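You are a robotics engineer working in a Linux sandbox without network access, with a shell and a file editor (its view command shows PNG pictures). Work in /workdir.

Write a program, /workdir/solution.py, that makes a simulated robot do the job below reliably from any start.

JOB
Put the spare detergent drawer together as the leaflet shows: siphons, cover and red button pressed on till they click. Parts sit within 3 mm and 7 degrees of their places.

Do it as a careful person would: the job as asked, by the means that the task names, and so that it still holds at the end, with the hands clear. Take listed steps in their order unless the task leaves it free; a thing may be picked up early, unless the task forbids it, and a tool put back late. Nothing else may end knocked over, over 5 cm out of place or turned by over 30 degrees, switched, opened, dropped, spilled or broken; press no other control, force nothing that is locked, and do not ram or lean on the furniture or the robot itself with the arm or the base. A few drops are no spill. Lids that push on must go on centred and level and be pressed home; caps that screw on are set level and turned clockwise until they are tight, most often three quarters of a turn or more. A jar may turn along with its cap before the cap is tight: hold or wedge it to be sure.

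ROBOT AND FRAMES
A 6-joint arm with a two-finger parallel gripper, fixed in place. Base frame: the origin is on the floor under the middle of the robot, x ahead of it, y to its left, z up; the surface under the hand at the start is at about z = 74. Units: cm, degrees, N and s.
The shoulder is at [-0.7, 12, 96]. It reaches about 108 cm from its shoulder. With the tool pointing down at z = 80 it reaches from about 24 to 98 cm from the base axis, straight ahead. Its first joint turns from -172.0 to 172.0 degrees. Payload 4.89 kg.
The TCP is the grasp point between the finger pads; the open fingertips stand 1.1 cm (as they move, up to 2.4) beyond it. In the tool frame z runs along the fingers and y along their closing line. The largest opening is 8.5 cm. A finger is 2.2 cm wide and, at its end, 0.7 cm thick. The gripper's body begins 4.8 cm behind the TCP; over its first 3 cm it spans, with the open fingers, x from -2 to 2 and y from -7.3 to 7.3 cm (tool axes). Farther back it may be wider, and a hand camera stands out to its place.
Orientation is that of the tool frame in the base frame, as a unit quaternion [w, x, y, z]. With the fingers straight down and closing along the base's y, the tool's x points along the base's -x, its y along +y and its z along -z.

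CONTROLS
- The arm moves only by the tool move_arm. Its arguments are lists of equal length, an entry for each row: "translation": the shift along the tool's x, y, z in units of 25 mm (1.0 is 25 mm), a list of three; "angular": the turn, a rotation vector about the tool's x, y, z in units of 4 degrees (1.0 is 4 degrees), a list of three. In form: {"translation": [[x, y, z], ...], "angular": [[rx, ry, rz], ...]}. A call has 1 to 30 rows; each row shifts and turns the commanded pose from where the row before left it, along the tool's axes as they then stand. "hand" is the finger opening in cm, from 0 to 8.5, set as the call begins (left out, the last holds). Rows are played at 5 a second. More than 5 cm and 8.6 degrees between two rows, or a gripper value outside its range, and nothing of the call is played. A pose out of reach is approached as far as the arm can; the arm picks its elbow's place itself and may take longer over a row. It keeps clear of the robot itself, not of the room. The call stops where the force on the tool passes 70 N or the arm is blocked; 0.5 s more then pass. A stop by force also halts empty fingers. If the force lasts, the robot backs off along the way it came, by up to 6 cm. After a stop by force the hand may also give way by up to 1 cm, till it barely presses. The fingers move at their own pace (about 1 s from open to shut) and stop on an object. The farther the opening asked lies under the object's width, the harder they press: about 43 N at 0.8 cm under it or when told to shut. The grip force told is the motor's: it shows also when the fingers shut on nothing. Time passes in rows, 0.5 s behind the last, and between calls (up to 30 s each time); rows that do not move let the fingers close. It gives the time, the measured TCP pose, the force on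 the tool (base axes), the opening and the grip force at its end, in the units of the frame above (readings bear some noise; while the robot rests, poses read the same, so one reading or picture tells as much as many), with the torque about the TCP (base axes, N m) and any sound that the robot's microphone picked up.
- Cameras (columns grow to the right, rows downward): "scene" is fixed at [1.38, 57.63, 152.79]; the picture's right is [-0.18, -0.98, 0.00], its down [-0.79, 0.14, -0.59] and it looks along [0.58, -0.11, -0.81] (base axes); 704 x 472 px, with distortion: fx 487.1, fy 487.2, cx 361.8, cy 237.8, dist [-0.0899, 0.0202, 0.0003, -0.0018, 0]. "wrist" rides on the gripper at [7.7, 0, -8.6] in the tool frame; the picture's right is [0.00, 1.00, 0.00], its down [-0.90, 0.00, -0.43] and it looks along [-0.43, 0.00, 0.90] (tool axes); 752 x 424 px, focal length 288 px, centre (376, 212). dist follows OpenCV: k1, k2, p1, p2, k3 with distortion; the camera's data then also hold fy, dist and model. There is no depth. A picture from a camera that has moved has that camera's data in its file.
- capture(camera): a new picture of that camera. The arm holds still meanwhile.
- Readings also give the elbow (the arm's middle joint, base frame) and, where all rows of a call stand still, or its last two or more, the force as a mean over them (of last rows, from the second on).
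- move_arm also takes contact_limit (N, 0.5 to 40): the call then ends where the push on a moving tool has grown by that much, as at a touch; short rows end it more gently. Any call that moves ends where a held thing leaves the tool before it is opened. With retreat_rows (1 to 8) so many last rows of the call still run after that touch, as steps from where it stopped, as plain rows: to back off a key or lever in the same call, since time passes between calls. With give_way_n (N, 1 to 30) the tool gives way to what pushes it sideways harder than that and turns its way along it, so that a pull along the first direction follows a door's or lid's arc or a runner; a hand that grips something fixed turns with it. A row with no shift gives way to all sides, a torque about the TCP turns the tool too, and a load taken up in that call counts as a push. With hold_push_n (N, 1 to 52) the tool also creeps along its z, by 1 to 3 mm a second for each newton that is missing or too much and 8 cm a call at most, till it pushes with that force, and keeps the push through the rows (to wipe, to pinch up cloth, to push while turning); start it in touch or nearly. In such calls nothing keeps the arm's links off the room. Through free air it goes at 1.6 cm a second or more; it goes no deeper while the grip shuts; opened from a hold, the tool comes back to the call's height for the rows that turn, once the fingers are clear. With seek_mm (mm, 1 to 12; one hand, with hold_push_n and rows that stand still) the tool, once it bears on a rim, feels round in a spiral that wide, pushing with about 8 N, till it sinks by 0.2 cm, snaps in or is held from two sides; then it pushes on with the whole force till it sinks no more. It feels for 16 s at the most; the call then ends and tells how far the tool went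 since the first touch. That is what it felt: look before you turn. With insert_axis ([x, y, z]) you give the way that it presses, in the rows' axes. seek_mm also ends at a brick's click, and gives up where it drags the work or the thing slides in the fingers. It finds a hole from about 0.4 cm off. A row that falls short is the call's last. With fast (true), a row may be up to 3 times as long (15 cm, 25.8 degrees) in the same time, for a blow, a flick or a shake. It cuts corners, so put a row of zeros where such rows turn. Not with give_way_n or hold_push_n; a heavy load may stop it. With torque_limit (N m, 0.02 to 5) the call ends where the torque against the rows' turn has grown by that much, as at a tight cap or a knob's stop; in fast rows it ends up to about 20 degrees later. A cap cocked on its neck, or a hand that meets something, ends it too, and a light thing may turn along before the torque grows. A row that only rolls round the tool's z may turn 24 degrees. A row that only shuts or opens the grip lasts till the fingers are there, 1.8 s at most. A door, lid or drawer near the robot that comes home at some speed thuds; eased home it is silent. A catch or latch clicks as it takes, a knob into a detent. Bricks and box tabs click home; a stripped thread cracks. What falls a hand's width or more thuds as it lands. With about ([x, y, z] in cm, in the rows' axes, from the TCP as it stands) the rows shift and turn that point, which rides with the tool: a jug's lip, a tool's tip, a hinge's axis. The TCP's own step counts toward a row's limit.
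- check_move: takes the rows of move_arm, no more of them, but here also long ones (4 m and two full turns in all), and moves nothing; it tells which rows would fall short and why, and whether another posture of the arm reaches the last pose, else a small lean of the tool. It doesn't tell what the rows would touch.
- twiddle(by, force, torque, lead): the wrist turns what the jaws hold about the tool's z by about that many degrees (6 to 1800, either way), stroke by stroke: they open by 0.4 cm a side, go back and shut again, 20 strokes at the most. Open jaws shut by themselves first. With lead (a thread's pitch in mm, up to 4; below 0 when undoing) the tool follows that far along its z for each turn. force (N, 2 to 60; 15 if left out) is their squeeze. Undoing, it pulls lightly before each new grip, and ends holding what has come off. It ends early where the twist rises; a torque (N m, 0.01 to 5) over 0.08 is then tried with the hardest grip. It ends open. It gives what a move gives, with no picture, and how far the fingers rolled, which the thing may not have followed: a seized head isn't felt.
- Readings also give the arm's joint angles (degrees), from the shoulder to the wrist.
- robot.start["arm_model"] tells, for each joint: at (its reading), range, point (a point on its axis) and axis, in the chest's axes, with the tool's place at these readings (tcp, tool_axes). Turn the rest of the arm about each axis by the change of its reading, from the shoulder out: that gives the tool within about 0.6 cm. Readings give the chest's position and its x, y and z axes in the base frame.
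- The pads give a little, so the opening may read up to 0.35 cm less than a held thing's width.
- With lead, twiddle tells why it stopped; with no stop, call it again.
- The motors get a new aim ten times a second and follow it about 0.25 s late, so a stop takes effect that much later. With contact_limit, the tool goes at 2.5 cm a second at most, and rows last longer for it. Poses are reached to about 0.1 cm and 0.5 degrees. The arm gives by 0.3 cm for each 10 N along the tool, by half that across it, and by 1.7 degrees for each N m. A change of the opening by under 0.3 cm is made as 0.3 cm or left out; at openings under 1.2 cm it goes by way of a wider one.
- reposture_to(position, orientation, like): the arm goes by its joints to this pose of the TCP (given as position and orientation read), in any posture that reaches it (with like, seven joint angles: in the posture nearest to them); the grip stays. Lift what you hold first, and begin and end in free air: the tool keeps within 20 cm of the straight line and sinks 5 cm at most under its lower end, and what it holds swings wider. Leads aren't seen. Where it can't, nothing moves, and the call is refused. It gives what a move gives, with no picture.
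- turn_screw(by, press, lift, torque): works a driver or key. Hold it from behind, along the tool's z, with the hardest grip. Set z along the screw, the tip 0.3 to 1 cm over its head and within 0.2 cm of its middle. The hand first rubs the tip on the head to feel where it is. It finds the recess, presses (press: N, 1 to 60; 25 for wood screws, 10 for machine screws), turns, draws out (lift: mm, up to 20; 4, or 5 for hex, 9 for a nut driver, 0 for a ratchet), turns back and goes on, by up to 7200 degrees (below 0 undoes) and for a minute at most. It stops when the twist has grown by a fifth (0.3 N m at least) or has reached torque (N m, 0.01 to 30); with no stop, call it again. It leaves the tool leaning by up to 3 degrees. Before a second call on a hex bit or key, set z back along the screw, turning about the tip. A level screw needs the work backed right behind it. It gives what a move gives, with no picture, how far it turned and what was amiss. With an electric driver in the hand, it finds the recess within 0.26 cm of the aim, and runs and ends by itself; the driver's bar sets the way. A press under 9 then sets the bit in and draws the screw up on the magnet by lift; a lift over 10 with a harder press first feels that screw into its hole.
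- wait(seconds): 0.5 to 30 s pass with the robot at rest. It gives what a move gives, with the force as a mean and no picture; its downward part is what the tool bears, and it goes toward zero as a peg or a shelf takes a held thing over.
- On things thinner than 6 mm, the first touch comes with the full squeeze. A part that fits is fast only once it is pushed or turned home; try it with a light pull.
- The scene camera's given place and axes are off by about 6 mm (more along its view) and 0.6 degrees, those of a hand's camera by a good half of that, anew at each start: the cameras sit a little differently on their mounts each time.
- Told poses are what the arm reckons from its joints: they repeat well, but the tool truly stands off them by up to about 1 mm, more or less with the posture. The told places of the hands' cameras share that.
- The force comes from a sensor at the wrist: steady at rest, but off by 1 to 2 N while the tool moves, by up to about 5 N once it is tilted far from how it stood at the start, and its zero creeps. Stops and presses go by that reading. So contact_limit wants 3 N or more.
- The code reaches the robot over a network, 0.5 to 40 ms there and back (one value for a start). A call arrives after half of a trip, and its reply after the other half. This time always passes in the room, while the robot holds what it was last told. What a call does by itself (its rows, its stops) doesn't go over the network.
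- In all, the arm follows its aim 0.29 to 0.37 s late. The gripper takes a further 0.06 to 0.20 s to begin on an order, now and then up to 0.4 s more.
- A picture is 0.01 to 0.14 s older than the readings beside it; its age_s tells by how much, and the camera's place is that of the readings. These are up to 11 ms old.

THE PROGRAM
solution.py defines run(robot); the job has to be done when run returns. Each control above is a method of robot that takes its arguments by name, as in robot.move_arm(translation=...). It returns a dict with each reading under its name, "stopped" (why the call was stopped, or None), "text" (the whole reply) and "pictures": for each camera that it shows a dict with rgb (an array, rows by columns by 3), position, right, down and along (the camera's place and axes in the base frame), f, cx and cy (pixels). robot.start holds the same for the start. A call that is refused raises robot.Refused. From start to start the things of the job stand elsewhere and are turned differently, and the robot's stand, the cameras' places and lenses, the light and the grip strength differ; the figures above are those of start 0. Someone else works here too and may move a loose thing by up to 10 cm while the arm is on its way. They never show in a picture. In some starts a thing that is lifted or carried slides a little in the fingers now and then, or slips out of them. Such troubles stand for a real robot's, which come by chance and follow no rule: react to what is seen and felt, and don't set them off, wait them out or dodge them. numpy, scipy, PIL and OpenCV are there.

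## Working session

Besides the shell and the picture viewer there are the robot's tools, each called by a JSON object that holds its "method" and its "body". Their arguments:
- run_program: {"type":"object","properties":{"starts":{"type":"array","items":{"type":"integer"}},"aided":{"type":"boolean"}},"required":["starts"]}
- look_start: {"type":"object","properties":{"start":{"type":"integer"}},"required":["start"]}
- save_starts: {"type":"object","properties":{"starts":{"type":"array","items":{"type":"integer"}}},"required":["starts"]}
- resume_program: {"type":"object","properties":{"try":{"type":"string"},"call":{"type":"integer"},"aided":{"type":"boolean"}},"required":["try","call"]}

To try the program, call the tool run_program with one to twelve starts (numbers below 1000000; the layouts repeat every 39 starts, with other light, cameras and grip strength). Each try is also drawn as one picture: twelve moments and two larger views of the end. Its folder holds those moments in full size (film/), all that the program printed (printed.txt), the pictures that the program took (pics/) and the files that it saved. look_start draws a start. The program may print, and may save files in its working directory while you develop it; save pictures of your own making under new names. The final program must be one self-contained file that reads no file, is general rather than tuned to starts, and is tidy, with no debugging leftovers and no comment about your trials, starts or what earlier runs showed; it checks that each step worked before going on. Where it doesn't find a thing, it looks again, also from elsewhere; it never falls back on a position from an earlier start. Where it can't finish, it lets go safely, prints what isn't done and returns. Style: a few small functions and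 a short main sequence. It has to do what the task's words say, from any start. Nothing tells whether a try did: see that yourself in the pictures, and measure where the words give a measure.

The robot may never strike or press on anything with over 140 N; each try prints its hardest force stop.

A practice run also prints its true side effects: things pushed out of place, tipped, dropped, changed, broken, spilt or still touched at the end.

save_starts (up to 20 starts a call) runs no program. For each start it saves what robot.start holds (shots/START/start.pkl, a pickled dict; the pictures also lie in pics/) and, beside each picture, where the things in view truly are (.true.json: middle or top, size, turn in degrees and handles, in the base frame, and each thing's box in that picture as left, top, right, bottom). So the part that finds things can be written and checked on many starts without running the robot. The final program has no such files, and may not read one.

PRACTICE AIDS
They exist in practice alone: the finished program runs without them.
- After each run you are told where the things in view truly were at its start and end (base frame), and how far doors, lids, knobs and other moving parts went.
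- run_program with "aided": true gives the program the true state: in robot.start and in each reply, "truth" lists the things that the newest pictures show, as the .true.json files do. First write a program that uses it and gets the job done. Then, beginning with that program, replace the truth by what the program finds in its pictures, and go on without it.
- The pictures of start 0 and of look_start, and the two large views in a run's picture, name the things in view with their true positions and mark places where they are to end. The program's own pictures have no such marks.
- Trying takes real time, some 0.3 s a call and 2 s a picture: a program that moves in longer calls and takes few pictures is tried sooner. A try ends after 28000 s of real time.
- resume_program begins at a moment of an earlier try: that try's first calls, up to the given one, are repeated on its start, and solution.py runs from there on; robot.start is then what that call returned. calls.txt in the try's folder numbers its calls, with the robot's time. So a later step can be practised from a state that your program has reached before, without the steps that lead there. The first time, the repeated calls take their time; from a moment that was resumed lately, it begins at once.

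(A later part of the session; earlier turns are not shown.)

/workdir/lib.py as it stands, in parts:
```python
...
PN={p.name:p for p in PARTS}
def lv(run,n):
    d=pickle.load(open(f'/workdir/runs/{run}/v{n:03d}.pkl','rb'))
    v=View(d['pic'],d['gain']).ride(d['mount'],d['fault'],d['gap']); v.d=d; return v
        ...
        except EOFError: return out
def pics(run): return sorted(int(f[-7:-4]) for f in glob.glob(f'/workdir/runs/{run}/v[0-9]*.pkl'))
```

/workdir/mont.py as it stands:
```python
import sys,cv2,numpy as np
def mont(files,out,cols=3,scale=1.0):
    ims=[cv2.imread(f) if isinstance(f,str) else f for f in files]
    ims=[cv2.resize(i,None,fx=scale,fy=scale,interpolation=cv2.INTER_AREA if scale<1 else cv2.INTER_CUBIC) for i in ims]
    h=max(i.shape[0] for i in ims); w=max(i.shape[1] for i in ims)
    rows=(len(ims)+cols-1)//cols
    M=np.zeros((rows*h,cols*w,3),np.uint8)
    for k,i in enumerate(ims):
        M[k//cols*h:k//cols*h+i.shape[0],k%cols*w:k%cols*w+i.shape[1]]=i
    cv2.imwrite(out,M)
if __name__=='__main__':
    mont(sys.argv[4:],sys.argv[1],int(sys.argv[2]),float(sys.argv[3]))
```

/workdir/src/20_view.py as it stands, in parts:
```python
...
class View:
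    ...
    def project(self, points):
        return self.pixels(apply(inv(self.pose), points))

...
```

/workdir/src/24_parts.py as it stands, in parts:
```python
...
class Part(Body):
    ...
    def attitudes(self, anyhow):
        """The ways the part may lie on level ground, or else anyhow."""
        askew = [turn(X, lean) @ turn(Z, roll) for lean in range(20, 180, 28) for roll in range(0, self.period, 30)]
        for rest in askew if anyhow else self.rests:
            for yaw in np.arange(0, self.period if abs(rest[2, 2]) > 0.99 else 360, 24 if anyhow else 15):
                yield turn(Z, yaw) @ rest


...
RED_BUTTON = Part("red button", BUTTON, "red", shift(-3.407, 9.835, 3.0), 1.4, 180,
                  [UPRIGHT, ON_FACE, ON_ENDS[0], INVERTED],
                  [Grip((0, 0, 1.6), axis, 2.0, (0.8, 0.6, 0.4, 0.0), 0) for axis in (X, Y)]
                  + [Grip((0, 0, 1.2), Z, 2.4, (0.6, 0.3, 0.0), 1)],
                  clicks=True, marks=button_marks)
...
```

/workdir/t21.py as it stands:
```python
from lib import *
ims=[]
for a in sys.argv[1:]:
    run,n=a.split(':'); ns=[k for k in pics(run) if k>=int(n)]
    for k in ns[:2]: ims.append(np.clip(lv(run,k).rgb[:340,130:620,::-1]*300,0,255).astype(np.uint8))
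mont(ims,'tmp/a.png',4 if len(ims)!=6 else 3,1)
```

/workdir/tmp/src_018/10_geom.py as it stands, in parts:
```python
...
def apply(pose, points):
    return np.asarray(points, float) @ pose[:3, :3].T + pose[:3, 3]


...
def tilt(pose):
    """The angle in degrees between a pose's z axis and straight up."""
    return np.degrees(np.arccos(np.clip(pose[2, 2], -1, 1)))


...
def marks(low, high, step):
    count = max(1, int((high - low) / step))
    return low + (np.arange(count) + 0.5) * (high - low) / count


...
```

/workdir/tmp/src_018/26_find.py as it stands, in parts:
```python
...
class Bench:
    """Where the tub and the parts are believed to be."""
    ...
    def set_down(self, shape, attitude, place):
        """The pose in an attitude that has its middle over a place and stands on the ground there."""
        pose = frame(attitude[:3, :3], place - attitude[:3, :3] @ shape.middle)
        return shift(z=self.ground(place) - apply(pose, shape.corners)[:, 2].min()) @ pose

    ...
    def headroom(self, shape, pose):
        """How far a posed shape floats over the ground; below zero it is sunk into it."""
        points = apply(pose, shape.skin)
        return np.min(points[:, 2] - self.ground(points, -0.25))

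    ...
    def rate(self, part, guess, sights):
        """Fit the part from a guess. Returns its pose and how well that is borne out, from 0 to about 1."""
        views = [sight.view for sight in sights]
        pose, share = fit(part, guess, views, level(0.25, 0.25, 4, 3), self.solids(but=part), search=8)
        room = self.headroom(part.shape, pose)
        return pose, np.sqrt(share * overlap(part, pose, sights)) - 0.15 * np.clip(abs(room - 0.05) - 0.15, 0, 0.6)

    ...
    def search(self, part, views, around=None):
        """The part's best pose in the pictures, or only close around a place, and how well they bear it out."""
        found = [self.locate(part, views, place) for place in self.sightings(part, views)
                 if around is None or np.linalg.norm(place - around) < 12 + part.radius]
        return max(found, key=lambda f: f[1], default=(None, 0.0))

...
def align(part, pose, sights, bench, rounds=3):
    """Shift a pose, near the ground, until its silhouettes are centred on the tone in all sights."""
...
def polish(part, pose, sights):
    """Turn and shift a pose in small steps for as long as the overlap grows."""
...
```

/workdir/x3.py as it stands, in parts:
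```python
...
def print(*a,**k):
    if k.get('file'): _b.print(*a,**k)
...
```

{"method": "run_program", "body": {"starts": [10,17,20,22,24,26,33,35], "aided": true}}

```text
start 10: the program ran to its end; ended at 1814 s after 678 calls; force stops 0; side effects: none; picture: runs/020_start10/film.png
truly, at the start (base frame, cm): teal liquid gate middle [42.5, 71.5, 78.0], turned -45.0 degrees; grey powder grille middle [67.9, 27.0, 78.0], turned -45.0 degrees; yellow gel insert middle [48.8, 65.8, 78.0], turned -45.0 degrees; drawer front panel middle [51.3, 35.4, 78.4], turned 141.0 degrees; blue siphon middle [36.9, 61.5, 76.0], turned -42.0 degrees; green siphon middle [63.2, 26.2, 76.0], turned 164.0 degrees; pale blue siphon cover middle [71.3, 39.9, 76.3], turned 128.0 degrees; red release button middle [79.7, 38.8, 76.3], turned -31.0 degrees; detergent drawer tub middle [56.5, 50.9, 77.4], turned -45.0 degrees; drawer work board middle [54.8, 49.2, 75.1], turned -45.0 degrees
truly, at the end (base frame, cm): teal liquid gate middle [56.0, 55.2, 78.4], turned -45.0 degrees; grey powder grille middle [62.2, 52.1, 78.4], turned 135.0 degrees; yellow gel insert middle [49.0, 48.2, 78.4], turned 135.0 degrees; drawer front panel middle [49.4, 43.6, 78.5], turned -45.0 degrees; blue siphon middle [54.0, 44.1, 77.5], turned 13.0 degrees; green siphon middle [58.3, 48.4, 77.5], turned 136.0 degrees; pale blue siphon cover middle [56.2, 46.2, 80.4], turned 135.0 degrees; red release button middle [65.5, 53.7, 76.1], turned 115.0 degrees; detergent drawer tub middle [56.5, 50.8, 77.4], turned -45.0 degrees; drawer work board middle [54.8, 49.2, 75.1], turned -45.0 degrees; drawer leaflet middle [77.4, 65.8, 87.3], turned -45.0 degrees
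failed: ['red button']

start 17: the program ran to its end; ended at 2347 s after 1111 calls; force stops 0; side effects: none; picture: runs/020_start17/film.png
truly, at the start (base frame, cm): teal liquid gate middle [56.6, 64.4, 78.0], turned -45.0 degrees; grey powder grille middle [82.1, 19.9, 78.0], turned -45.0 degrees; yellow gel insert middle [64.5, 55.6, 78.0], turned -72.0 degrees; drawer front panel middle [42.8, 43.3, 77.3], turned 154.0 degrees; blue siphon middle [62.7, 63.9, 76.0], turned 155.0 degrees; green siphon middle [76.7, 23.6, 76.0], turned 67.0 degrees; pale blue siphon cover middle [85.3, 29.0, 76.3], turned -131.0 degrees; red release button middle [97.6, 27.6, 76.3], turned 168.0 degrees; drawer work board middle [68.9, 42.1, 75.1], turned -45.0 degrees; detergent drawer tub middle [70.7, 43.8, 77.4], turned -45.0 degrees
truly, at the end (base frame, cm): teal liquid gate middle [70.1, 48.3, 78.4], turned 135.0 degrees; grey powder grille middle [76.1, 45.1, 78.4], turned -45.0 degrees; yellow gel insert middle [63.3, 41.2, 78.4], turned -45.0 degrees; drawer front panel middle [63.4, 36.6, 78.5], turned -45.0 degrees; blue siphon middle [68.1, 37.1, 77.5], turned -149.0 degrees; green siphon middle [72.4, 41.4, 77.5], turned 121.0 degrees; pale blue siphon cover middle [70.3, 39.2, 80.4], turned -45.0 degrees; red release button middle [74.3, 52.3, 79.3], turned 137.0 degrees; detergent drawer tub middle [70.6, 43.8, 77.4], turned -45.0 degrees; drawer work board middle [68.9, 42.1, 75.1], turned -45.0 degrees; drawer leaflet middle [89.2, 61.1, 87.3], turned -48.0 degrees
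failed: []

start 20: the program ran to its end; ended at 1350 s after 619 calls; force stops 0; side effects: none; picture: runs/020_start20/film.png
truly, at the start (base frame, cm): teal liquid gate middle [46.0, 68.0, 78.0], turned -45.0 degrees; grey powder grille middle [71.5, 23.4, 78.0], turned -45.0 degrees; yellow gel insert middle [42.1, 59.9, 78.0], turned 43.0 degrees; drawer front panel middle [32.0, 46.3, 77.3], turned -71.0 degrees; blue siphon middle [48.3, 58.6, 76.0], turned -2.0 degrees; green siphon middle [57.3, 19.8, 74.9], turned -76.0 degrees; pale blue siphon cover middle [75.5, 34.1, 76.3], turned 35.0 degrees; red release button middle [87.5, 34.4, 76.3], turned 95.0 degrees
truly, at the end (base frame, cm): teal liquid gate middle [59.5, 51.7, 78.4], turned -45.0 degrees; grey powder grille middle [65.5, 48.6, 78.4], turned 135.0 degrees; yellow gel insert middle [52.6, 44.7, 78.4], turned -45.0 degrees; drawer front panel middle [52.9, 40.1, 78.5], turned -45.0 degrees; blue siphon middle [57.5, 40.6, 77.5], turned 48.0 degrees; green siphon middle [61.8, 44.9, 77.5], turned -134.0 degrees; pale blue siphon cover middle [59.7, 42.7, 80.4], turned 135.0 degrees; red release button middle [63.7, 55.8, 79.3], turned 133.0 degrees; detergent drawer tub middle [60.0, 47.3, 77.4], turned -45.0 degrees; drawer work board middle [58.3, 45.6, 75.1], turned -45.0 degrees; drawer leaflet middle [79.6, 61.9, 87.3], turned -45.0 degrees
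failed: []

start 22: the program ran to its end; ended at 1637 s after 587 calls; force stops 0; side effects: none; picture: runs/020_start22/film.png
truly, at the start (base frame, cm): teal liquid gate middle [60.2, 60.9, 78.0], turned -45.0 degrees; grey powder grille middle [85.6, 16.3, 78.0], turned -45.0 degrees; yellow gel insert middle [66.5, 55.2, 78.0], turned -45.0 degrees; drawer front panel middle [40.4, 43.4, 75.8], turned -77.0 degrees; blue siphon middle [89.4, 36.4, 76.0], turned 142.0 degrees; green siphon middle [67.2, 19.3, 74.9], turned -35.0 degrees; pale blue siphon cover middle [84.6, 27.3, 76.3], turned -138.0 degrees; red release button middle [99.8, 24.5, 76.3], turned 132.0 degrees; drawer work board middle [72.5, 38.5, 75.1], turned -45.0 degrees; detergent drawer tub middle [74.2, 40.3, 77.4], turned -45.0 degrees
truly, at the end (base frame, cm): teal liquid gate middle [73.7, 44.6, 78.4], turned -45.0 degrees; grey powder grille middle [79.8, 41.5, 78.4], turned -45.0 degrees; yellow gel insert middle [66.8, 37.7, 78.4], turned -44.0 degrees; drawer front panel middle [67.0, 33.1, 78.5], turned -45.0 degrees; blue siphon middle [71.7, 33.5, 77.5], turned -160.0 degrees; pale blue siphon cover middle [73.9, 35.6, 80.4], turned -45.0 degrees; red release button middle [77.9, 48.7, 79.3], turned 135.0 degrees; detergent drawer tub middle [74.2, 40.2, 77.4], turned -45.0 degrees; drawer work board middle [72.5, 38.5, 75.1], turned -45.0 degrees; drawer leaflet middle [90.0, 59.2, 87.3], turned -50.0 degrees
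failed: ['green siphon']

start 24: the program ran to its end; ended at 1124 s after 513 calls; force stops 0; side effects: none; picture: runs/020_start24/film.png
truly, at the start (base frame, cm): teal liquid gate middle [56.6, 64.4, 78.0], turned -45.0 degrees; grey powder grille middle [82.1, 19.9, 78.0], turned -45.0 degrees; yellow gel insert middle [61.9, 54.5, 78.0], turned 21.0 degrees; drawer front panel middle [44.4, 42.9, 78.0], turned -79.0 degrees; blue siphon middle [67.6, 61.1, 76.0], turned -116.0 degrees; green siphon middle [72.2, 13.9, 74.9], turned 177.0 degrees; pale blue siphon cover middle [80.7, 31.7, 76.3], turned -41.0 degrees; red release button middle [94.6, 32.3, 76.3], turned 78.0 degrees; drawer work board middle [68.9, 42.1, 75.1], turned -45.0 degrees; detergent drawer tub middle [70.7, 43.8, 77.4], turned -45.0 degrees
truly, at the end (base frame, cm): teal liquid gate middle [70.2, 48.2, 78.4], turned -45.0 degrees; grey powder grille middle [76.2, 45.1, 78.4], turned -45.0 degrees; yellow gel insert middle [63.3, 41.2, 78.4], turned 134.0 degrees; drawer front panel middle [63.4, 36.6, 78.5], turned -45.0 degrees; blue siphon middle [68.1, 37.1, 77.5], turned 140.0 degrees; green siphon middle [72.5, 41.4, 77.5], turned -132.0 degrees; pale blue siphon cover middle [70.3, 39.2, 80.4], turned -45.0 degrees; red release button middle [74.3, 52.3, 79.3], turned -45.0 degrees; detergent drawer tub middle [70.6, 43.8, 77.4], turned -45.0 degrees; drawer work board middle [68.9, 42.1, 75.1], turned -45.0 degrees; drawer leaflet middle [85.7, 65.8, 87.3], turned -45.0 degrees
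failed: []

start 26: the program ran to its end; ended at 4562 s after 2421 calls; force stops 0; side effects: none; picture: runs/020_start26/film.png
truly, at the start (base frame, cm): teal liquid gate middle [53.0, 74.9, 78.0], turned -45.0 degrees; grey powder grille middle [78.6, 30.5, 78.0], turned -45.0 degrees; yellow gel insert middle [54.4, 61.0, 78.0], turned -18.0 degrees; drawer front panel middle [39.2, 52.8, 78.0], turned 51.0 degrees; blue siphon middle [67.6, 68.6, 76.0], turned -159.0 degrees; green siphon middle [56.8, 45.6, 76.0], turned 137.0 degrees; pale blue siphon cover middle [78.1, 43.1, 76.3], turned 145.0 degrees; red release button middle [86.4, 40.3, 76.3], turned -90.0 degrees
truly, at the end (base frame, cm): teal liquid gate middle [66.6, 58.8, 78.4], turned -45.0 degrees; grey powder grille middle [72.6, 55.8, 79.8], turned -45.0 degrees; yellow gel insert middle [59.6, 51.8, 78.4], turned -45.0 degrees; drawer front panel middle [59.8, 47.3, 78.5], turned -45.0 degrees; blue siphon middle [47.6, 15.7, 74.9], turned -79.0 degrees; green siphon middle [68.9, 52.0, 77.5], turned 108.0 degrees; pale blue siphon cover middle [66.8, 49.8, 80.4], turned 135.0 degrees; red release button middle [70.8, 62.9, 79.3], turned -45.0 degrees; detergent drawer tub middle [67.1, 54.4, 77.4], turned -45.0 degrees; drawer work board middle [65.4, 52.7, 75.1], turned -45.0 degrees; drawer leaflet middle [85.7, 70.9, 87.3], turned -46.0 degrees
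failed: ['blue siphon', 'grey grille']

start 33: the program ran to its end; ended at 1334 s after 608 calls; force stops 0; side effects: none; picture: runs/020_start33/film.png
truly, at the start (base frame, cm): teal liquid gate middle [63.7, 64.4, 78.0], turned -45.0 degrees; grey powder grille middle [89.2, 19.9, 78.0], turned -45.0 degrees; yellow gel insert middle [70.7, 55.9, 78.0], turned 145.0 degrees; drawer front panel middle [57.8, 42.8, 78.4], turned 24.0 degrees; blue siphon middle [65.7, 50.6, 76.0], turned -85.0 degrees; green siphon middle [79.9, 19.8, 76.0], turned -118.0 degrees; pale blue siphon cover middle [90.8, 33.6, 76.3], turned -45.0 degrees; red release button middle [93.8, 27.2, 76.3], turned -116.0 degrees; drawer work board middle [76.0, 42.1, 75.1], turned -45.0 degrees; detergent drawer tub middle [77.7, 43.8, 77.4], turned -45.0 degrees
truly, at the end (base frame, cm): teal liquid gate middle [77.3, 48.2, 78.4], turned 135.0 degrees; grey powder grille middle [83.3, 45.1, 78.4], turned -45.0 degrees; yellow gel insert middle [70.2, 41.3, 78.4], turned 135.0 degrees; drawer front panel middle [70.5, 36.6, 78.5], turned -45.0 degrees; blue siphon middle [75.2, 37.1, 77.5], turned 138.0 degrees; green siphon middle [79.5, 41.4, 77.5], turned 140.0 degrees; pale blue siphon cover middle [77.4, 39.2, 80.4], turned -45.0 degrees; red release button middle [81.3, 52.3, 79.3], turned -45.0 degrees; detergent drawer tub middle [77.7, 43.8, 77.4], turned -45.0 degrees; drawer work board middle [76.0, 42.1, 75.1], turned -45.0 degrees; drawer leaflet middle [100.5, 55.2, 87.3], turned -44.0 degrees
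failed: []

start 35: the program ran to its end; ended at 1050 s after 479 calls; force stops 0; side effects: none; picture: runs/020_start35/film.png
truly, at the start (base frame, cm): teal liquid gate middle [56.6, 64.4, 78.0], turned -45.0 degrees; grey powder grille middle [82.1, 19.9, 78.0], turned -45.0 degrees; yellow gel insert middle [62.9, 58.7, 78.0], turned -45.0 degrees; drawer front panel middle [45.9, 46.7, 78.4], turned -24.0 degrees; blue siphon middle [52.4, 55.2, 76.0], turned 64.0 degrees; green siphon middle [69.6, 26.1, 76.0], turned -73.0 degrees; pale blue siphon cover middle [83.8, 33.6, 76.3], turned -45.0 degrees; red release button middle [74.0, 29.3, 76.3], turned 60.0 degrees
truly, at the end (base frame, cm): teal liquid gate middle [70.2, 48.1, 78.4], turned -45.0 degrees; grey powder grille middle [76.2, 45.1, 78.4], turned -45.0 degrees; yellow gel insert middle [63.3, 41.2, 78.4], turned -45.0 degrees; drawer front panel middle [63.4, 36.6, 78.5], turned -45.0 degrees; blue siphon middle [68.1, 37.0, 77.5], turned 59.0 degrees; green siphon middle [72.4, 41.4, 77.5], turned 30.0 degrees; pale blue siphon cover middle [70.3, 39.2, 80.4], turned -45.0 degrees; red release button middle [74.3, 52.3, 79.3], turned 135.0 degrees; detergent drawer tub middle [70.6, 43.8, 77.4], turned -45.0 degrees; drawer work board middle [68.9, 42.1, 75.1], turned -45.0 degrees; drawer leaflet middle [90.3, 60.7, 87.3], turned -46.0 degrees
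failed: []
```

```bash
cd /workdir && python sm.py 020 | cut -c1-1100
```

```text
020_start10 setup: green@34:KdKd[66 INJ]KdKIp* blue@122:KdKI[154 INJ]KdKIp* grey@204:KI[216 INJ]KdKI cover@273:KI[289 INJ]p* teal@301:KI[312 INJ]KI red@349:KI[364 INJ]G[373 fingers can't get at red but]G[381 fingers can't get at red but]K[397 fingers missed red button]...G[472 fingers can't get at red but]...K[531 fingers missed red button] front@531:KI[546 INJ]KIs yello@579:KI[590 INJ]KdK[627 DROP]KI end 662
020_start17 setup: green@28:KdK[59 DROP]KdKIp* blue@110:Kd[124 DROP]Kd[138 INJ]KdKIp* grey@194:KI[206 INJ][279 grey grille is not to be see]...KdKI cover@686:KI[699 INJ]KIp* teal@727:KI[738 INJ]KI red@775:K[784 red button has moved]KI[806 INJ]p* front@820:KI[834 INJ]Kd[850 DROP]Kd[872 DROP]K[887 DROP]KdK[922 fingers met something over f]KdKd[960 DROP]KdKI yello@1022:KI[1033 INJ]KdKI end 1097
020_start20 setup: green@28:KdKI[59 INJ]KdKIp* blue@108:KdKd[140 INJ]KdKdKIp* grey@217:KI[229 INJ]KdKdKI cover@304:KI[316 INJ]KIp* teal@346:K[356 INJ]KdKdKdKI red@452:KI[468 INJ]p* front@482:KI[496 INJ]KdKI yello@557:K[567 INJ]KI end 603
020_start22 setup: green@28:KdKI[59 INJ]GKd[77 INJ]G[82 fingers can't get at green s]... blue@130:KdKd[161 INJ]KdKIp* grey@216:KI[228 INJ] cover@239:KIp* teal@267:KI[278 INJ]KdKI red@326:Kd[340 INJ]KIp* front@373:Kd[388 INJ]KdKIs yello@448:KI[459 INJ]KdKdKdK[535 DROP]KI end 571
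020_start24 setup: green@28:KdKI[60 INJ]p* blue@71:KdKI[104 INJ]p* grey@115:KI[127 INJ]KI cover@165:KI[178 INJ]p* teal@190:KI[202 INJ] red@214:K[228 INJ]KdKIp* front@283:KI[298 INJ]KdKdKdKI yello@404:KI[416 INJ]KdKdKI end 497
020_start26 setup: green@28:KdK[58 INJ]KdKIp* blue@115:KdKd[148 INJ][205 blue siphon is not to be see]... grey@935:KI[947 INJ][1021 grey grille is not to be see]... cover@2142:KI[2154 INJ]KIp* teal@2184:KI[2195 INJ]KdKdKI red@2269:K[2283 INJ]KIp* front@2315:K[2328 INJ]KIs yello@2359:K[2369 INJ]KI end 2405
020_start33 setup: green@34:KdKI[65 INJ]KdKdKIp* blue@135:KdKd[168 INJ]GKd[194 INJ]KdKIp* grey@244:KI[256 DROP]Kd[277 a move was refused (row 1 st]KI cover@315:KI[328 INJ]p* teal@341:KI[354 INJ]KdKI red@407:Kd[421 INJ]KdKIp* front@477:K[491 DROP]KdKI yello@545:K[555 INJ]KI end 592
020_start35 setup: green@28:KdKI[61 INJ]KdKdKIp* blue@129:KdKd[161 INJ]KdKIp* grey@217:KI[229 INJ]K[237 grey grille has moved]K[247 fingers missed grey grille]KdKI cover@305:KI[318 INJ]p* teal@329:KI[341 INJ] red@353:K[367 INJ]KIp* front@400:KI[417 INJ] yello@431:KI[443 INJ] end 463
```

```bash
cd /workdir && grep -B6 -A2 "refused" runs/020_start33/log.txt | cut -c1-260; echo; awk '/#206 /{p=1} p' runs/020_start17/log.txt | grep "locate\|seated\|TROUBLE\|PICK" | head -40 | cut -c1-150; echo; awk '/#947 /{p=1} p' runs/020_start26/log.txt | grep "locate\|seated\|TROUBLE\|PICK" | head -12 | cut -c1-150; echo;  awk '/#364 /{p=1} p' runs/020_start10/log.txt | grep -v "picture\|hand': 8.5" | head -50 | cut -c1-170
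```

```text
   #276 t676 6r {'contact_limit': 8} -> [ -9.15 -26.52   4.78] tilt 3.8 F[-0. -0.  0.] gap 4.61/27  
   #277 picture
  fit[sense_load] grey grille share 0.33 moved [ 0.   -0.02  0.03] [-0.   0.1  0.1] vs truth [-0.    0.02  0.29] tilt 89
  fit[sense_load] grey grille share 0.43 moved [-0.09 -0.6  -0.09] [ 0.  -0.1  0.5] vs truth [-0.07 -0.07 -0.3 ] tilt 89
  fit[sense_load] grey grille share 0.63 moved [-0.49 -0.44 -0.09] [ 0.7 -3.3 15.3] vs truth [ 0.42 -0.35 -0.32] tilt 89
  in hand [-1.36  0.14 -0.17] [ 1.6 15.8  3. ] vs truth [ 0.42 -0.35 -0.32] tilt 89
TROUBLE a move was refused (row 1 steps farther than a row can; nothing moved)
   #279 t678 3r {} -> [ -9.16 -26.53   4.79] tilt 3.8 F[-1. -0.  0.] gap 4.61/26  
   #280 t680 7r {} -> [ -9.17 -26.58  12.5 ] tilt 3.8 F[-1. -0. -1.] gap 4.61/26  

TROUBLE INJECTED: the held thing left the tool
  locate front panel 0.15 [31.38 -6.68  2.2 ] tilt 8.5 yaw -0 vs truth [ 44.37 -27.26   0.  ] tilt 0
  locate grey grille 0.19 [32.11 -5.87  1.43] tilt 23.9 yaw -175 vs truth [-0.43  0.79 -0.37] tilt 180
  locate grey grille 0.26 [32.93 -6.19  1.02] tilt 1.5 yaw -180 vs truth [-0.08 -0.01 -0.78] tilt 180
  locate grey grille 0.24 [31.94 -6.2   1.57] tilt 11.7 yaw 180 vs truth [-0.79  0.69 -0.23] tilt 180
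  locate grey grille 0.26 [32.57 -6.06  1.82] tilt 20.1 yaw 179 vs truth [-0.24  0.34  0.02] tilt 180
  locate grey grille 0.27 [32.88 -6.16  1.82] tilt 15.3 yaw -179 vs truth [-0.1   0.04  0.02] tilt 180
  locate grey grille 0.29 [32.84 -6.24  1.06] tilt 5.9 yaw -179 vs truth [-0.18  0.02 -0.74] tilt 180
  locate grey grille 0.28 [33.02 -6.85  2.59] tilt 19.4 yaw 157 vs truth [-0.49 -0.54  0.79] tilt 180
  locate grey grille 0.28 [32.87 -6.05  1.04] tilt 0.8 yaw 179 vs truth [-0.03  0.14 -0.75] tilt 180
  locate grey grille 0.25 [31.9  -5.98  0.91] tilt 1.0 yaw 180 vs truth [-0.66  0.87 -0.88] tilt 180
  locate grey grille 0.25 [32.83 -5.72  2.18] tilt 11.6 yaw -178 vs truth [0.17 0.39 0.39] tilt 180
  locate grey grille 0.25 [32.89 -6.34  1.57] tilt 11.9 yaw -179 vs truth [-0.22 -0.08 -0.23] tilt 180
TROUBLE the grey grille is not to be seen
  locate grey grille 0.33 [32.12 -6.22  1.89] tilt 15.1 yaw 178 vs truth [-0.68  0.54  0.1 ] tilt 180
  locate grey grille 0.28 [31.97 -6.2   1.56] tilt 3.7 yaw 177 vs truth [-0.76  0.66 -0.24] tilt 180
  locate grey grille 0.30 [32.04 -6.14  1.04] tilt 7.3 yaw 179 vs truth [-0.67  0.66 -0.75] tilt 180
  locate grey grille 0.24 [32.47 -6.03  1.58] tilt 8.8 yaw -179 vs truth [-0.29  0.43 -0.21] tilt 180
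  locate grey grille 0.29 [32.92 -6.07  1.68] tilt 4.8 yaw -180 vs truth [-0.01  0.08 -0.12] tilt 180
  locate grey grille 0.28 [32.8  -6.19  1.44] tilt 4.1 yaw -180 vs truth [-0.17  0.08 -0.36] tilt 180
  locate grey grille 0.29 [32.85 -6.06  1.06] tilt 2.3 yaw 179 vs truth [-0.05  0.14 -0.74] tilt 180
  locate grey grille 0.26 [32.09 -6.25  1.58] tilt 6.3 yaw 176 vs truth [-0.71  0.54 -0.21] tilt 180
  locate grey grille 0.29 [32.9  -6.01  0.89] tilt 1.5 yaw 179 vs truth [ 0.02  0.14 -0.9 ] tilt 180
  locate grey grille 0.25 [32.18 -6.02  0.94] tilt 0.9 yaw -180 vs truth [-0.49  0.64 -0.85] tilt 180
  locate grey grille 0.29 [32.94 -6.06  1.67] tilt 5.0 yaw -180 vs truth [ 0.02  0.07 -0.13] tilt 180
  locate grey grille 0.26 [32.7  -6.31  1.52] tilt 0.2 yaw 177 vs truth [-0.33  0.07 -0.28] tilt 180
TROUBLE the grey grille is not to be seen
  locate grey grille 0.35 [32.05 -6.17  2.07] tilt 15.6 yaw 178 vs truth [-0.68  0.62  0.27] tilt 180
  locate grey grille 0.25 [32.54 -6.06  1.84] tilt 20.1 yaw 180 vs truth [-0.26  0.36  0.04] tilt 180
  locate grey grille 0.31 [32.09 -6.08  1.42] tilt 18.3 yaw 179 vs truth [-0.59  0.66 -0.38] tilt 180
  locate grey grille 0.31 [32.72 -6.19  1.69] tilt 9.8 yaw 179 vs truth [-0.23  0.13 -0.11] tilt 180
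  locate grey grille 0.28 [32.86 -6.1   1.71] tilt 8.7 yaw -180 vs truth [-0.07  0.1  -0.09] tilt 180
  locate grey grille 0.30 [32.82 -6.17  1.9 ] tilt 14.2 yaw -179 vs truth [-0.14  0.08  0.1 ] tilt 180
  locate grey grille 0.27 [32.73 -6.26  1.12] tilt 3.5 yaw -179 vs truth [-0.27  0.08 -0.68] tilt 180
  locate grey grille 0.25 [32.6  -6.05  1.81] tilt 19.9 yaw 179 vs truth [-0.21  0.32  0.02] tilt 180
  locate grey grille 0.27 [32.8  -6.17  1.75] tilt 16.1 yaw -179 vs truth [-0.16  0.09 -0.05] tilt 180
  locate grey grille 0.26 [32.54 -6.05  1.  ] tilt 14.9 yaw 178 vs truth [-0.26  0.36 -0.79] tilt 180
  locate grey grille 0.30 [32.88 -6.2   1.57] tilt 0.8 yaw -180 vs truth [-0.12  0.02 -0.23] tilt 180
  locate grey grille 0.26 [32.88 -6.04  0.96] tilt 2.7 yaw 179 vs truth [-0.01  0.13 -0.84] tilt 180
TROUBLE the grey grille is not to be seen

TROUBLE INJECTED: the held thing left the tool
  fit[seated] grey grille share 0.32 moved [-0.32  0.47  0.29] [ 5.8 -0.5  0.4] vs truth [ 0.22 -0.46 -1.18] tilt 57
  locate grey grille 0.00 None
  locate grey grille 0.00 None
  locate grey grille 0.00 None
  locate grey grille 0.04 [10.79 12.65  1.73] tilt 68.8 yaw -136 vs truth [10.19 -0.98 -2.98] tilt 57
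  locate grey grille 0.00 None
  locate grey grille 0.00 None
  locate grey grille 0.00 None
  locate grey grille 0.00 None
TROUBLE the grey grille is not to be seen
  locate grey grille 0.00 None

   #364 t816 11r {} -> [ 2.31 10.25 11.12] tilt 0.3 F[ 0.  0. -0.] gap 1.04/0 INJECTED: the held thing left the tool 
TROUBLE INJECTED: the held thing left the tool
   #365 t818 3r {} -> [ 2.31 10.25 11.12] tilt 0.3 F[0. 0. 0.] gap 1.04/0  
  locate red button 0.73 [4.39 9.73 0.99] tilt 9.8 yaw -177 vs truth [ 0.05 -0.03 -0.01] tilt 90
  plan red button None
  plan red button None
  plan red button None
  plan red button None
  plan red button None
MAKE_ROOM red button
TROUBLE the fingers can't get at the red button
  locate red button 0.68 [4.26 9.73 0.89] tilt 4.3 yaw -177 vs truth [-0.04  0.06 -0.11] tilt 90
  plan red button None
  plan red button None
  plan red button None
  plan red button None
  plan red button None
MAKE_ROOM red button
TROUBLE the fingers can't get at the red button
  locate red button 0.73 [4.47 9.74 0.89] tilt 5.9 yaw -178 vs truth [ 0.12 -0.08 -0.1 ] tilt 90
  plan red button w2.0 open 3.4 lean 6->0 tip [ 0.   -0.55  1.6 ] side [-0.  0.  1.] to [-3.41  9.84  3.15]
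PICK red button
   #390 t949 30r {'hand': 3.4} -> [ 4.62 10.49  9.58] tilt 5.1 F[0. 0. 0.] gap 3.43/0  
   #391 t950 3r {'hand': 3.4} -> [ 4.74 10.41  9.45] tilt 5.6 F[ 0.  0. -0.] gap 3.43/0  
   #392 t952 3r {'contact_limit': 8} -> [ 4.73 10.31  7.63] tilt 5.5 F[ 0.  0. -0.] gap 3.43/0  
  fit[pick] red button share 0.66 moved [-0.01  0.03 -0.  ] [0.2 0.1 2. ] vs truth [ 0.11 -0.1  -0.1 ] tilt 90
   #394 t953 4r {} -> [ 4.75 10.4   7.17] tilt 6.2 F[ 0.  0. -0.] gap 3.43/0  
   #395 t956 8r {'contact_limit': 7} -> [ 4.65 10.3   3.67] tilt 6.2 F[0. 1. 0.] gap 3.43/0  
   #396 t957 1r {'hand': 1.0} -> [ 4.64 10.31  3.68] tilt 6.4 F[-0.  1.  1.] gap 2.45/41  
   #397 t958 1r {'hand': 3.4} -> [ 4.63 10.3   3.68] tilt 6.4 F[0. 1. 0.] gap 3.43/0  
TROUBLE the fingers missed the red button
   #398 t960 6r {} -> [ 4.64 10.28 10.38] tilt 6.4 F[ 0.  1. -0.] gap 3.43/0  
  locate red button 0.70 [4.5  9.73 1.01] tilt 8.4 yaw -175 vs truth [ 0.13 -0.11  0.01] tilt 90
  plan red button w2.0 open 3.4 lean 8->0 tip [ 0.   -0.55  1.6 ] side [-0.  0.  1.] to [-3.41  9.84  3.15]
PICK red button
   #407 t990 4r {'hand': 3.4} -> [ 4.86 10.35  9.66] tilt 8.1 F[ 1.  0. -0.] gap 3.40/0  
   #408 t991 3r {'contact_limit': 8} -> [ 4.88 10.38  7.75] tilt 8.7 F[1. 0. 0.] gap 3.40/0  
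  fit[pick] red button share 0.32 moved [-0.06 -0.07  0.  ] [-0.5  0.  -3.2] vs truth [ 0.22 -0.1   0.  ] tilt 90
   #410 t993 4r {} -> [ 4.89 10.44  7.24] tilt 8.1 F[0. 1. 0.] gap 3.40/0  
   #411 t995 7r {'contact_limit': 7} -> [ 4.98 10.45  3.74] tilt 8.1 F[0. 1. 0.] gap 3.40/0  
   #412 t996 1r {'hand': 1.0} -> [ 4.96 10.45  3.77] tilt 8.2 F[0. 1. 1.] gap 2.45/41  
   #413 t998 1r {'hand': 3.4} -> [ 4.97 10.44  3.76] tilt 8.2 F[ 0.  1. -0.] gap 3.43/0  
TROUBLE the fingers missed the red button
   #414 t999 6r {} -> [ 4.99 10.43 10.5 ] tilt 8.2 F[ 0.  0. -0.] gap 3.43/0  
  locate red button 0.72 [4.8  9.71 0.92] tilt 4.5 yaw -179 vs truth [ 0.23 -0.14 -0.07] tilt 90
  plan red button w2.0 open 3.4 lean 5->0 tip [ 0.   -0.55  1.6 ] side [-0.  0.  1.] to [-3.41  9.84  3.15]
PICK red button
   #423 t1034 30r {'hand': 3.4} -> [ 4.95 10.42  9.55] tilt 4.0 F[ 0.  0. -0.] gap 3.43/0  
   #424 t1035 3r {'hand': 3.4} -> [ 5.08 10.31  9.39] tilt 4.5 F[0. 1. 0.] gap 3.43/0  
   #425 t1037 3r {'contact_limit': 8} -> [ 4.94 10.33  7.75] tilt 4.5 F[0. 1. 0.] gap 3.43/0  
```

```bash
cd /workdir && python t21.py 020_start17:208 020_start26:950 020_start10:367 020_start22:61 020_start26:150 020_start17:217
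```

```text
Traceback (most recent call last):
  File "/workdir/t21.py", line 5, in <module>
    for k in ns[:2]: ims.append(np.clip(lv(run,k).rgb[:340,130:620,::-1]*300,0,255).astype(np.uint8))
                                        ~~^^^^^^^
  File "/workdir/lib.py", line 36, in lv
    d=pickle.load(open(f'/workdir/runs/{run}/v{n:03d}.pkl','rb'))
                  ~~~~^^^^^^^^^^^^^^^^^^^^^^^^^^^^^^^^^^^^^^^^^^
FileNotFoundError: [Errno 2] No such file or directory: '/workdir/runs/020_start26/v951.pkl'
```

View /workdir/tmp/a.png

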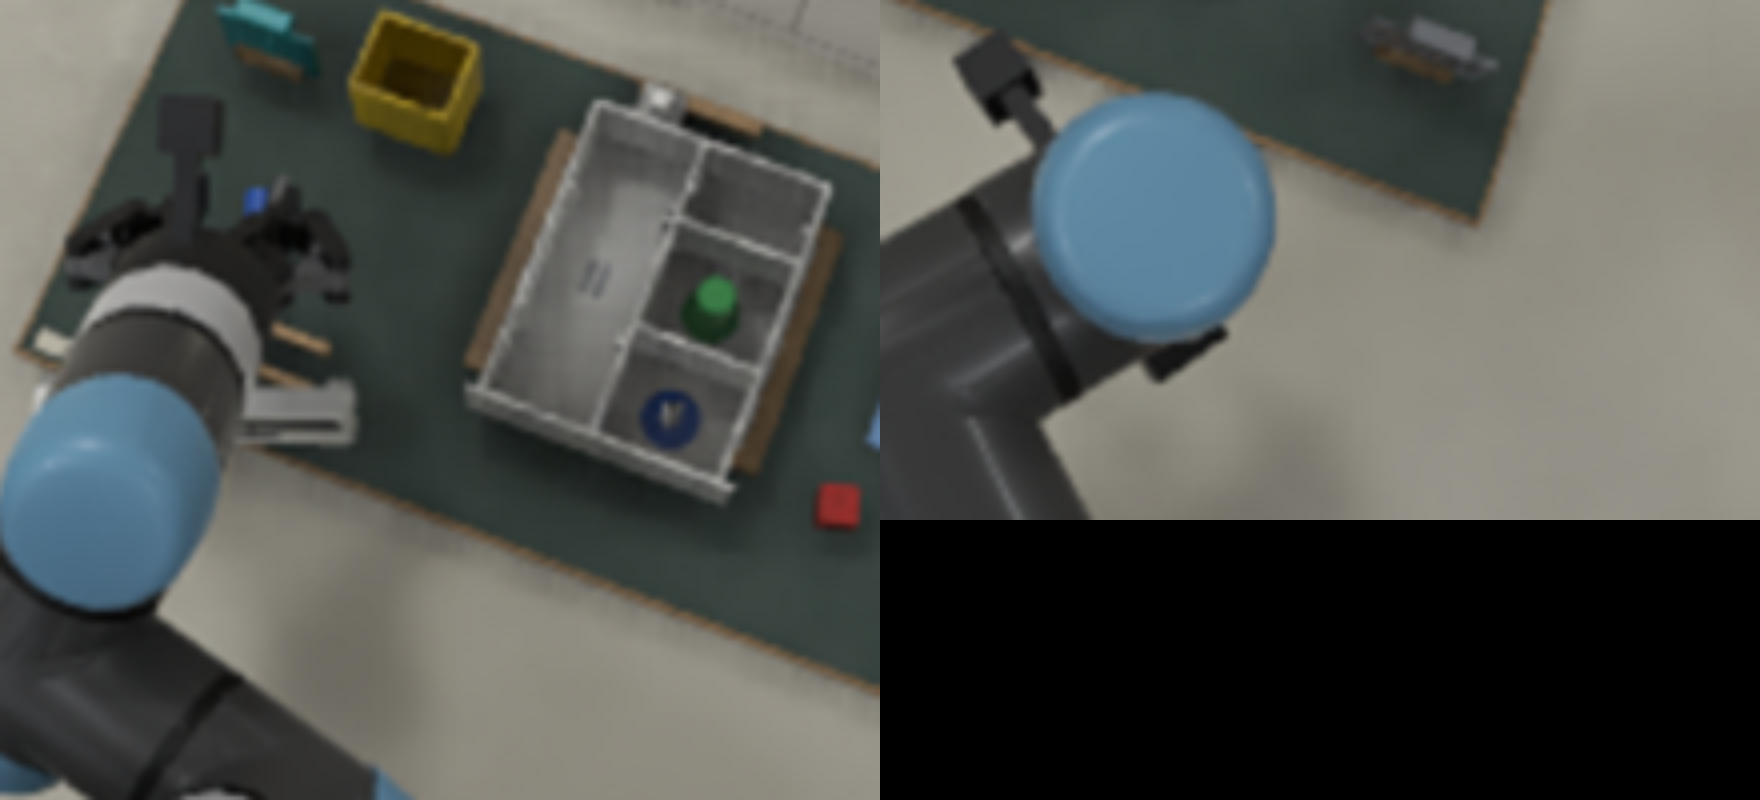

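```bash
cd /workdir && sed -i "s|int(f\[-7:-4\])|int(f.split('/v')[-1][:-4])|" lib.py && ls runs/020_start26/v*.pkl | wc -l && python t21.py 020_start17:208 020_start26:950 020_start10:367 020_start22:61 020_start26:150 020_start17:217; df -h /workdir | tail -1; du -sh runs
```

```text
1093
/dev/vda        252G   14G   68G  17% /
12G	runs
```

View /workdir/tmp/a.png

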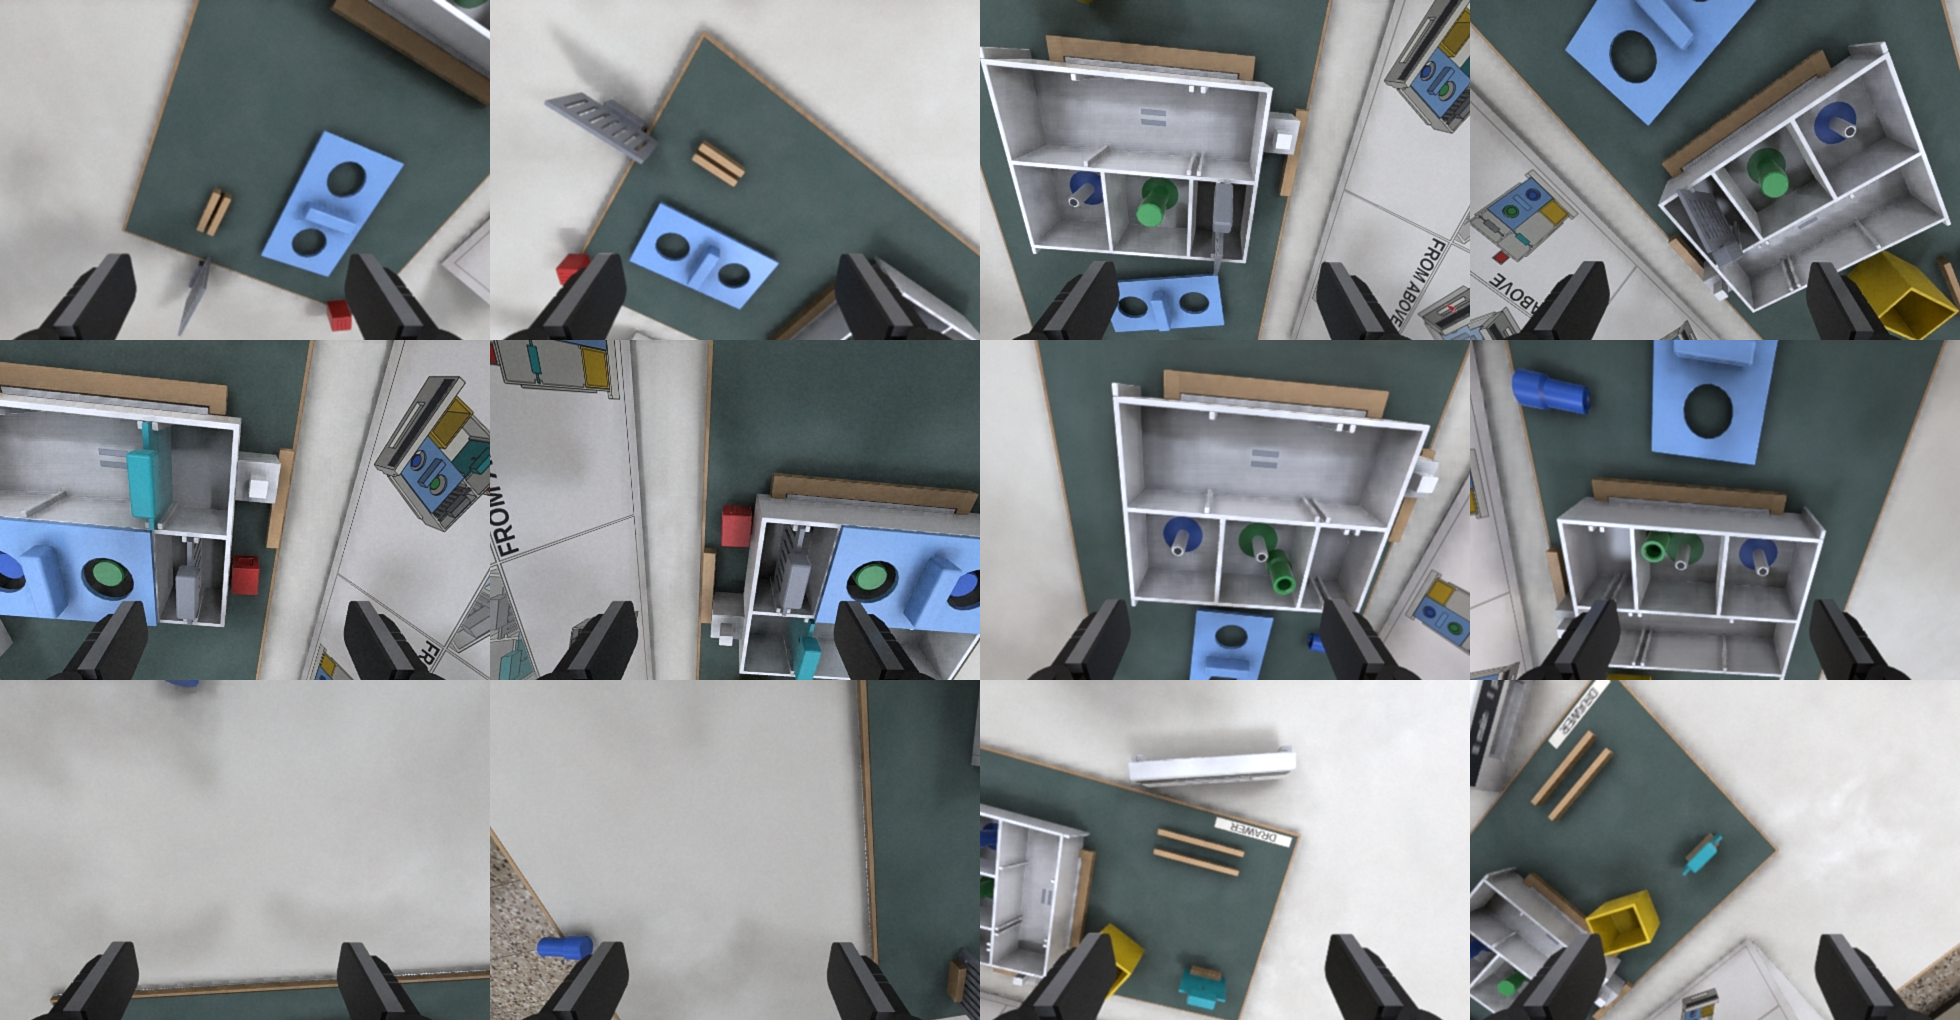

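```bash
cd /workdir && cat > t35.py <<'E'
import re,glob,numpy as np,collections
R=collections.defaultdict(list)
for f in sorted(glob.glob('/workdir/runs/0[12]*/log.txt')):
    L=open(f).read().split('\n'); part=None
    for i,l in enumerate(L):
        if l.startswith('PICK'): part=l[5:]
        if 'held thing left' in l and l.startswith('   #'):
            m=re.search(r'-> \[([^\]]*)\] tilt (\S+)',l); p=np.array(m[1].split(),float); q=None
            for k in L[i:]:
                if k.startswith('  plan') or k.startswith('PRESS') or k.startswith('INSTALL'): break
                n=re.match(r'  locate '+part+r' (\d\.\d\d) \[([^\]]*)\] tilt (\S+)',k)
                if n and float(n[1])>0.45: q=np.array(n[2].split(),float); t=n[3]
            R[part if 'siphon' not in part or 'cover' in part else 'siphon'].append(('I' if 'INJ' in l else 'N',p,q))
for k,v in R.items():
    print(k,len(v),'natural',sum(x[0]=='N' for x in v))
    if k=='siphon':
        print('  '.join(f"{a}({p[0]:.0f},{p[1]:.0f},{p[2]:.0f})>"+('?' if q is None else f"{np.hypot(*(q-p)[:2]):.0f}/y{q[1]:.0f}") for a,p,q in v))
    else: print('  natural at',' '.join(f"({p[0]:.0f},{p[1]:.0f},{p[2]:.0f})" for a,p,q in v if a=='N'))
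E
python t35.py; python - <<'E'
from lib import *
ims=[]
run='020_start10'
ns=[k for k in pics(run) if k>=367][:3]; V=[lv(run,k) for k in ns]; d=V[-1].d
b=Bench(d['tub']); b.poses={PN[k]:x for k,x in d['poses'].items()}; part=RED_BUTTON
place=apply(b.tub,(4.39,9.73,1.0))
sights=b.sights(part,V,place)
for att in part.attitudes(False):
    g=b.set_down(part.shape,b.tub@att,place)
    if abs(((np.degrees(np.arctan2(att[1,0] if abs(att[2,0])<.5 else att[1,1],att[0,0] if abs(att[2,0])<.5 else att[0,1])))+1)%90-1)>2: continue
    p,m=b.rate(part,polish(part,align(part,g,sights,b),sights),sights); print(att[:3,2].round(),att[:3,0].round(),'%.2f marks %.2f tilt %.0f room %.2f'%(m,part.marks(p,V),tilt(p),b.headroom(part.shape,p)))
for v in V:
    c=v.project(place); ims.append(cv2.resize(cv2.getRectSubPix(np.clip(v.rgb[...,::-1]*400,0,255).astype(np.uint8),(90,90),tuple(map(float,c))),None,fx=5,fy=5,interpolation=cv2.INTER_CUBIC))
mont(ims,'tmp/a.png',3,1)
E
```

```text
siphon 44 natural 14
N(15,-22,12)>2/y-20  N(23,-24,5)>2/y-22  N(23,-26,5)>4/y-23  N(16,-20,12)>11/y-18  N(14,-20,11)>13/y-32  I(26,-25,11)>1/y-25  I(7,-9,12)>2/y-9  N(-7,-26,9)>7/y-20  I(9,-24,9)>8/y-18  I(8,-25,11)>0/y-25  I(14,-25,10)>0/y-25  I(16,-25,8)>11/y-32  I(5,-1,12)>3/y1  I(-2,-22,11)>4/y-18  N(6,-14,12)>5/y-18  I(6,-14,12)>5/y-18  I(8,-24,11)>9/y-17  I(7,-9,12)>7/y-17  I(12,-23,8)>9/y-15  I(3,-5,12)>0/y-5  I(3,-11,12)>3/y-13  I(0,-25,11)>5/y-23  N(20,-22,11)>2/y-20  N(25,-24,9)>11/y-17  N(24,-23,11)>5/y-28  N(25,-23,11)>1/y-24  N(6,-14,11)>10/y-23  I(26,-25,11)>9/y-25  I(14,-15,12)>5/y-19  N(14,-25,11)>3/y-22  N(14,-25,5)>1/y-25  I(15,-25,11)>16/y-33  I(14,-12,12)>3/y-13  I(22,-25,11)>7/y-27  I(4,-2,12)>5/y3  I(-4,-20,11)>11/y-17  I(3,1,12)>0/y1  I(3,-5,13)>0/y-5  I(12,-23,8)>7/y-17  I(14,-26,11)>?  I(3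,-11,12)>3/y-10  I(0,-25,11)>14/y-14  I(11,-17,12)>2/y-17  I(13,-27,11)>12/y-37
front panel 20 natural 10
  natural at (16,-25,14) (-20,-10,13) (6,-13,16) (-20,-10,13) (-17,-14,13) (-18,-17,13) (6,-22,12) (7,-17,13) (21,-23,13) (24,-24,12)
grey grille 19 natural 3
  natural at (13,-24,9) (25,-8,15) (16,-2,15)
teal gate 14 natural 1
  natural at (-25,6,15)
red button 15 natural 6
  natural at (8,-25,11) (8,-25,11) (12,-25,6) (11,-25,11) (13,-23,11) (19,-28,11)
siphon cover 14 natural 2
  natural at (6,-2,12) (20,1,12)
yellow insert 12 natural 3
  natural at (-8,-2,14) (18,-25,14) (18,-25,14)
[0. 0. 1.] [1. 0. 0.] 0.74 marks 0.38 tilt 1 room -0.35
[0. 0. 1.] [0. 1. 0.] 0.73 marks 0.18 tilt 10 room -0.38
[ 0. -1.  0.] [1. 0. 0.] 0.69 marks -0.05 tilt 90 room 0.01
[ 1. -0.  0.] [0. 1. 0.] 0.89 marks -0.12 tilt 89 room 0.01
[0. 1. 0.] [-1.  0.  0.] 0.69 marks 0.05 tilt 90 room 0.01
[-1.  0.  0.] [-0. -1.  0.] 0.89 marks 0.12 tilt 91 room 0.01
[1. 0. 0.] [ 0.  0. -1.] 0.89 marks 0.08 tilt 89 room 0.01
[0. 1. 0.] [ 0.  0. -1.] 0.69 marks 0.04 tilt 90 room 0.01
[-1.  0.  0.] [-0.  0. -1.] 0.89 marks -0.08 tilt 91 room 0.01
[-0. -1.  0.] [-0. -0. -1.] 0.69 marks -0.05 tilt 90 room 0.01
[ 0. -0. -1.] [1. 0. 0.] 0.72 marks -0.28 tilt 170 room -0.38
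[ 0. -0. -1.] [0. 1. 0.] 0.74 marks -0.29 tilt 179 room -0.35
```

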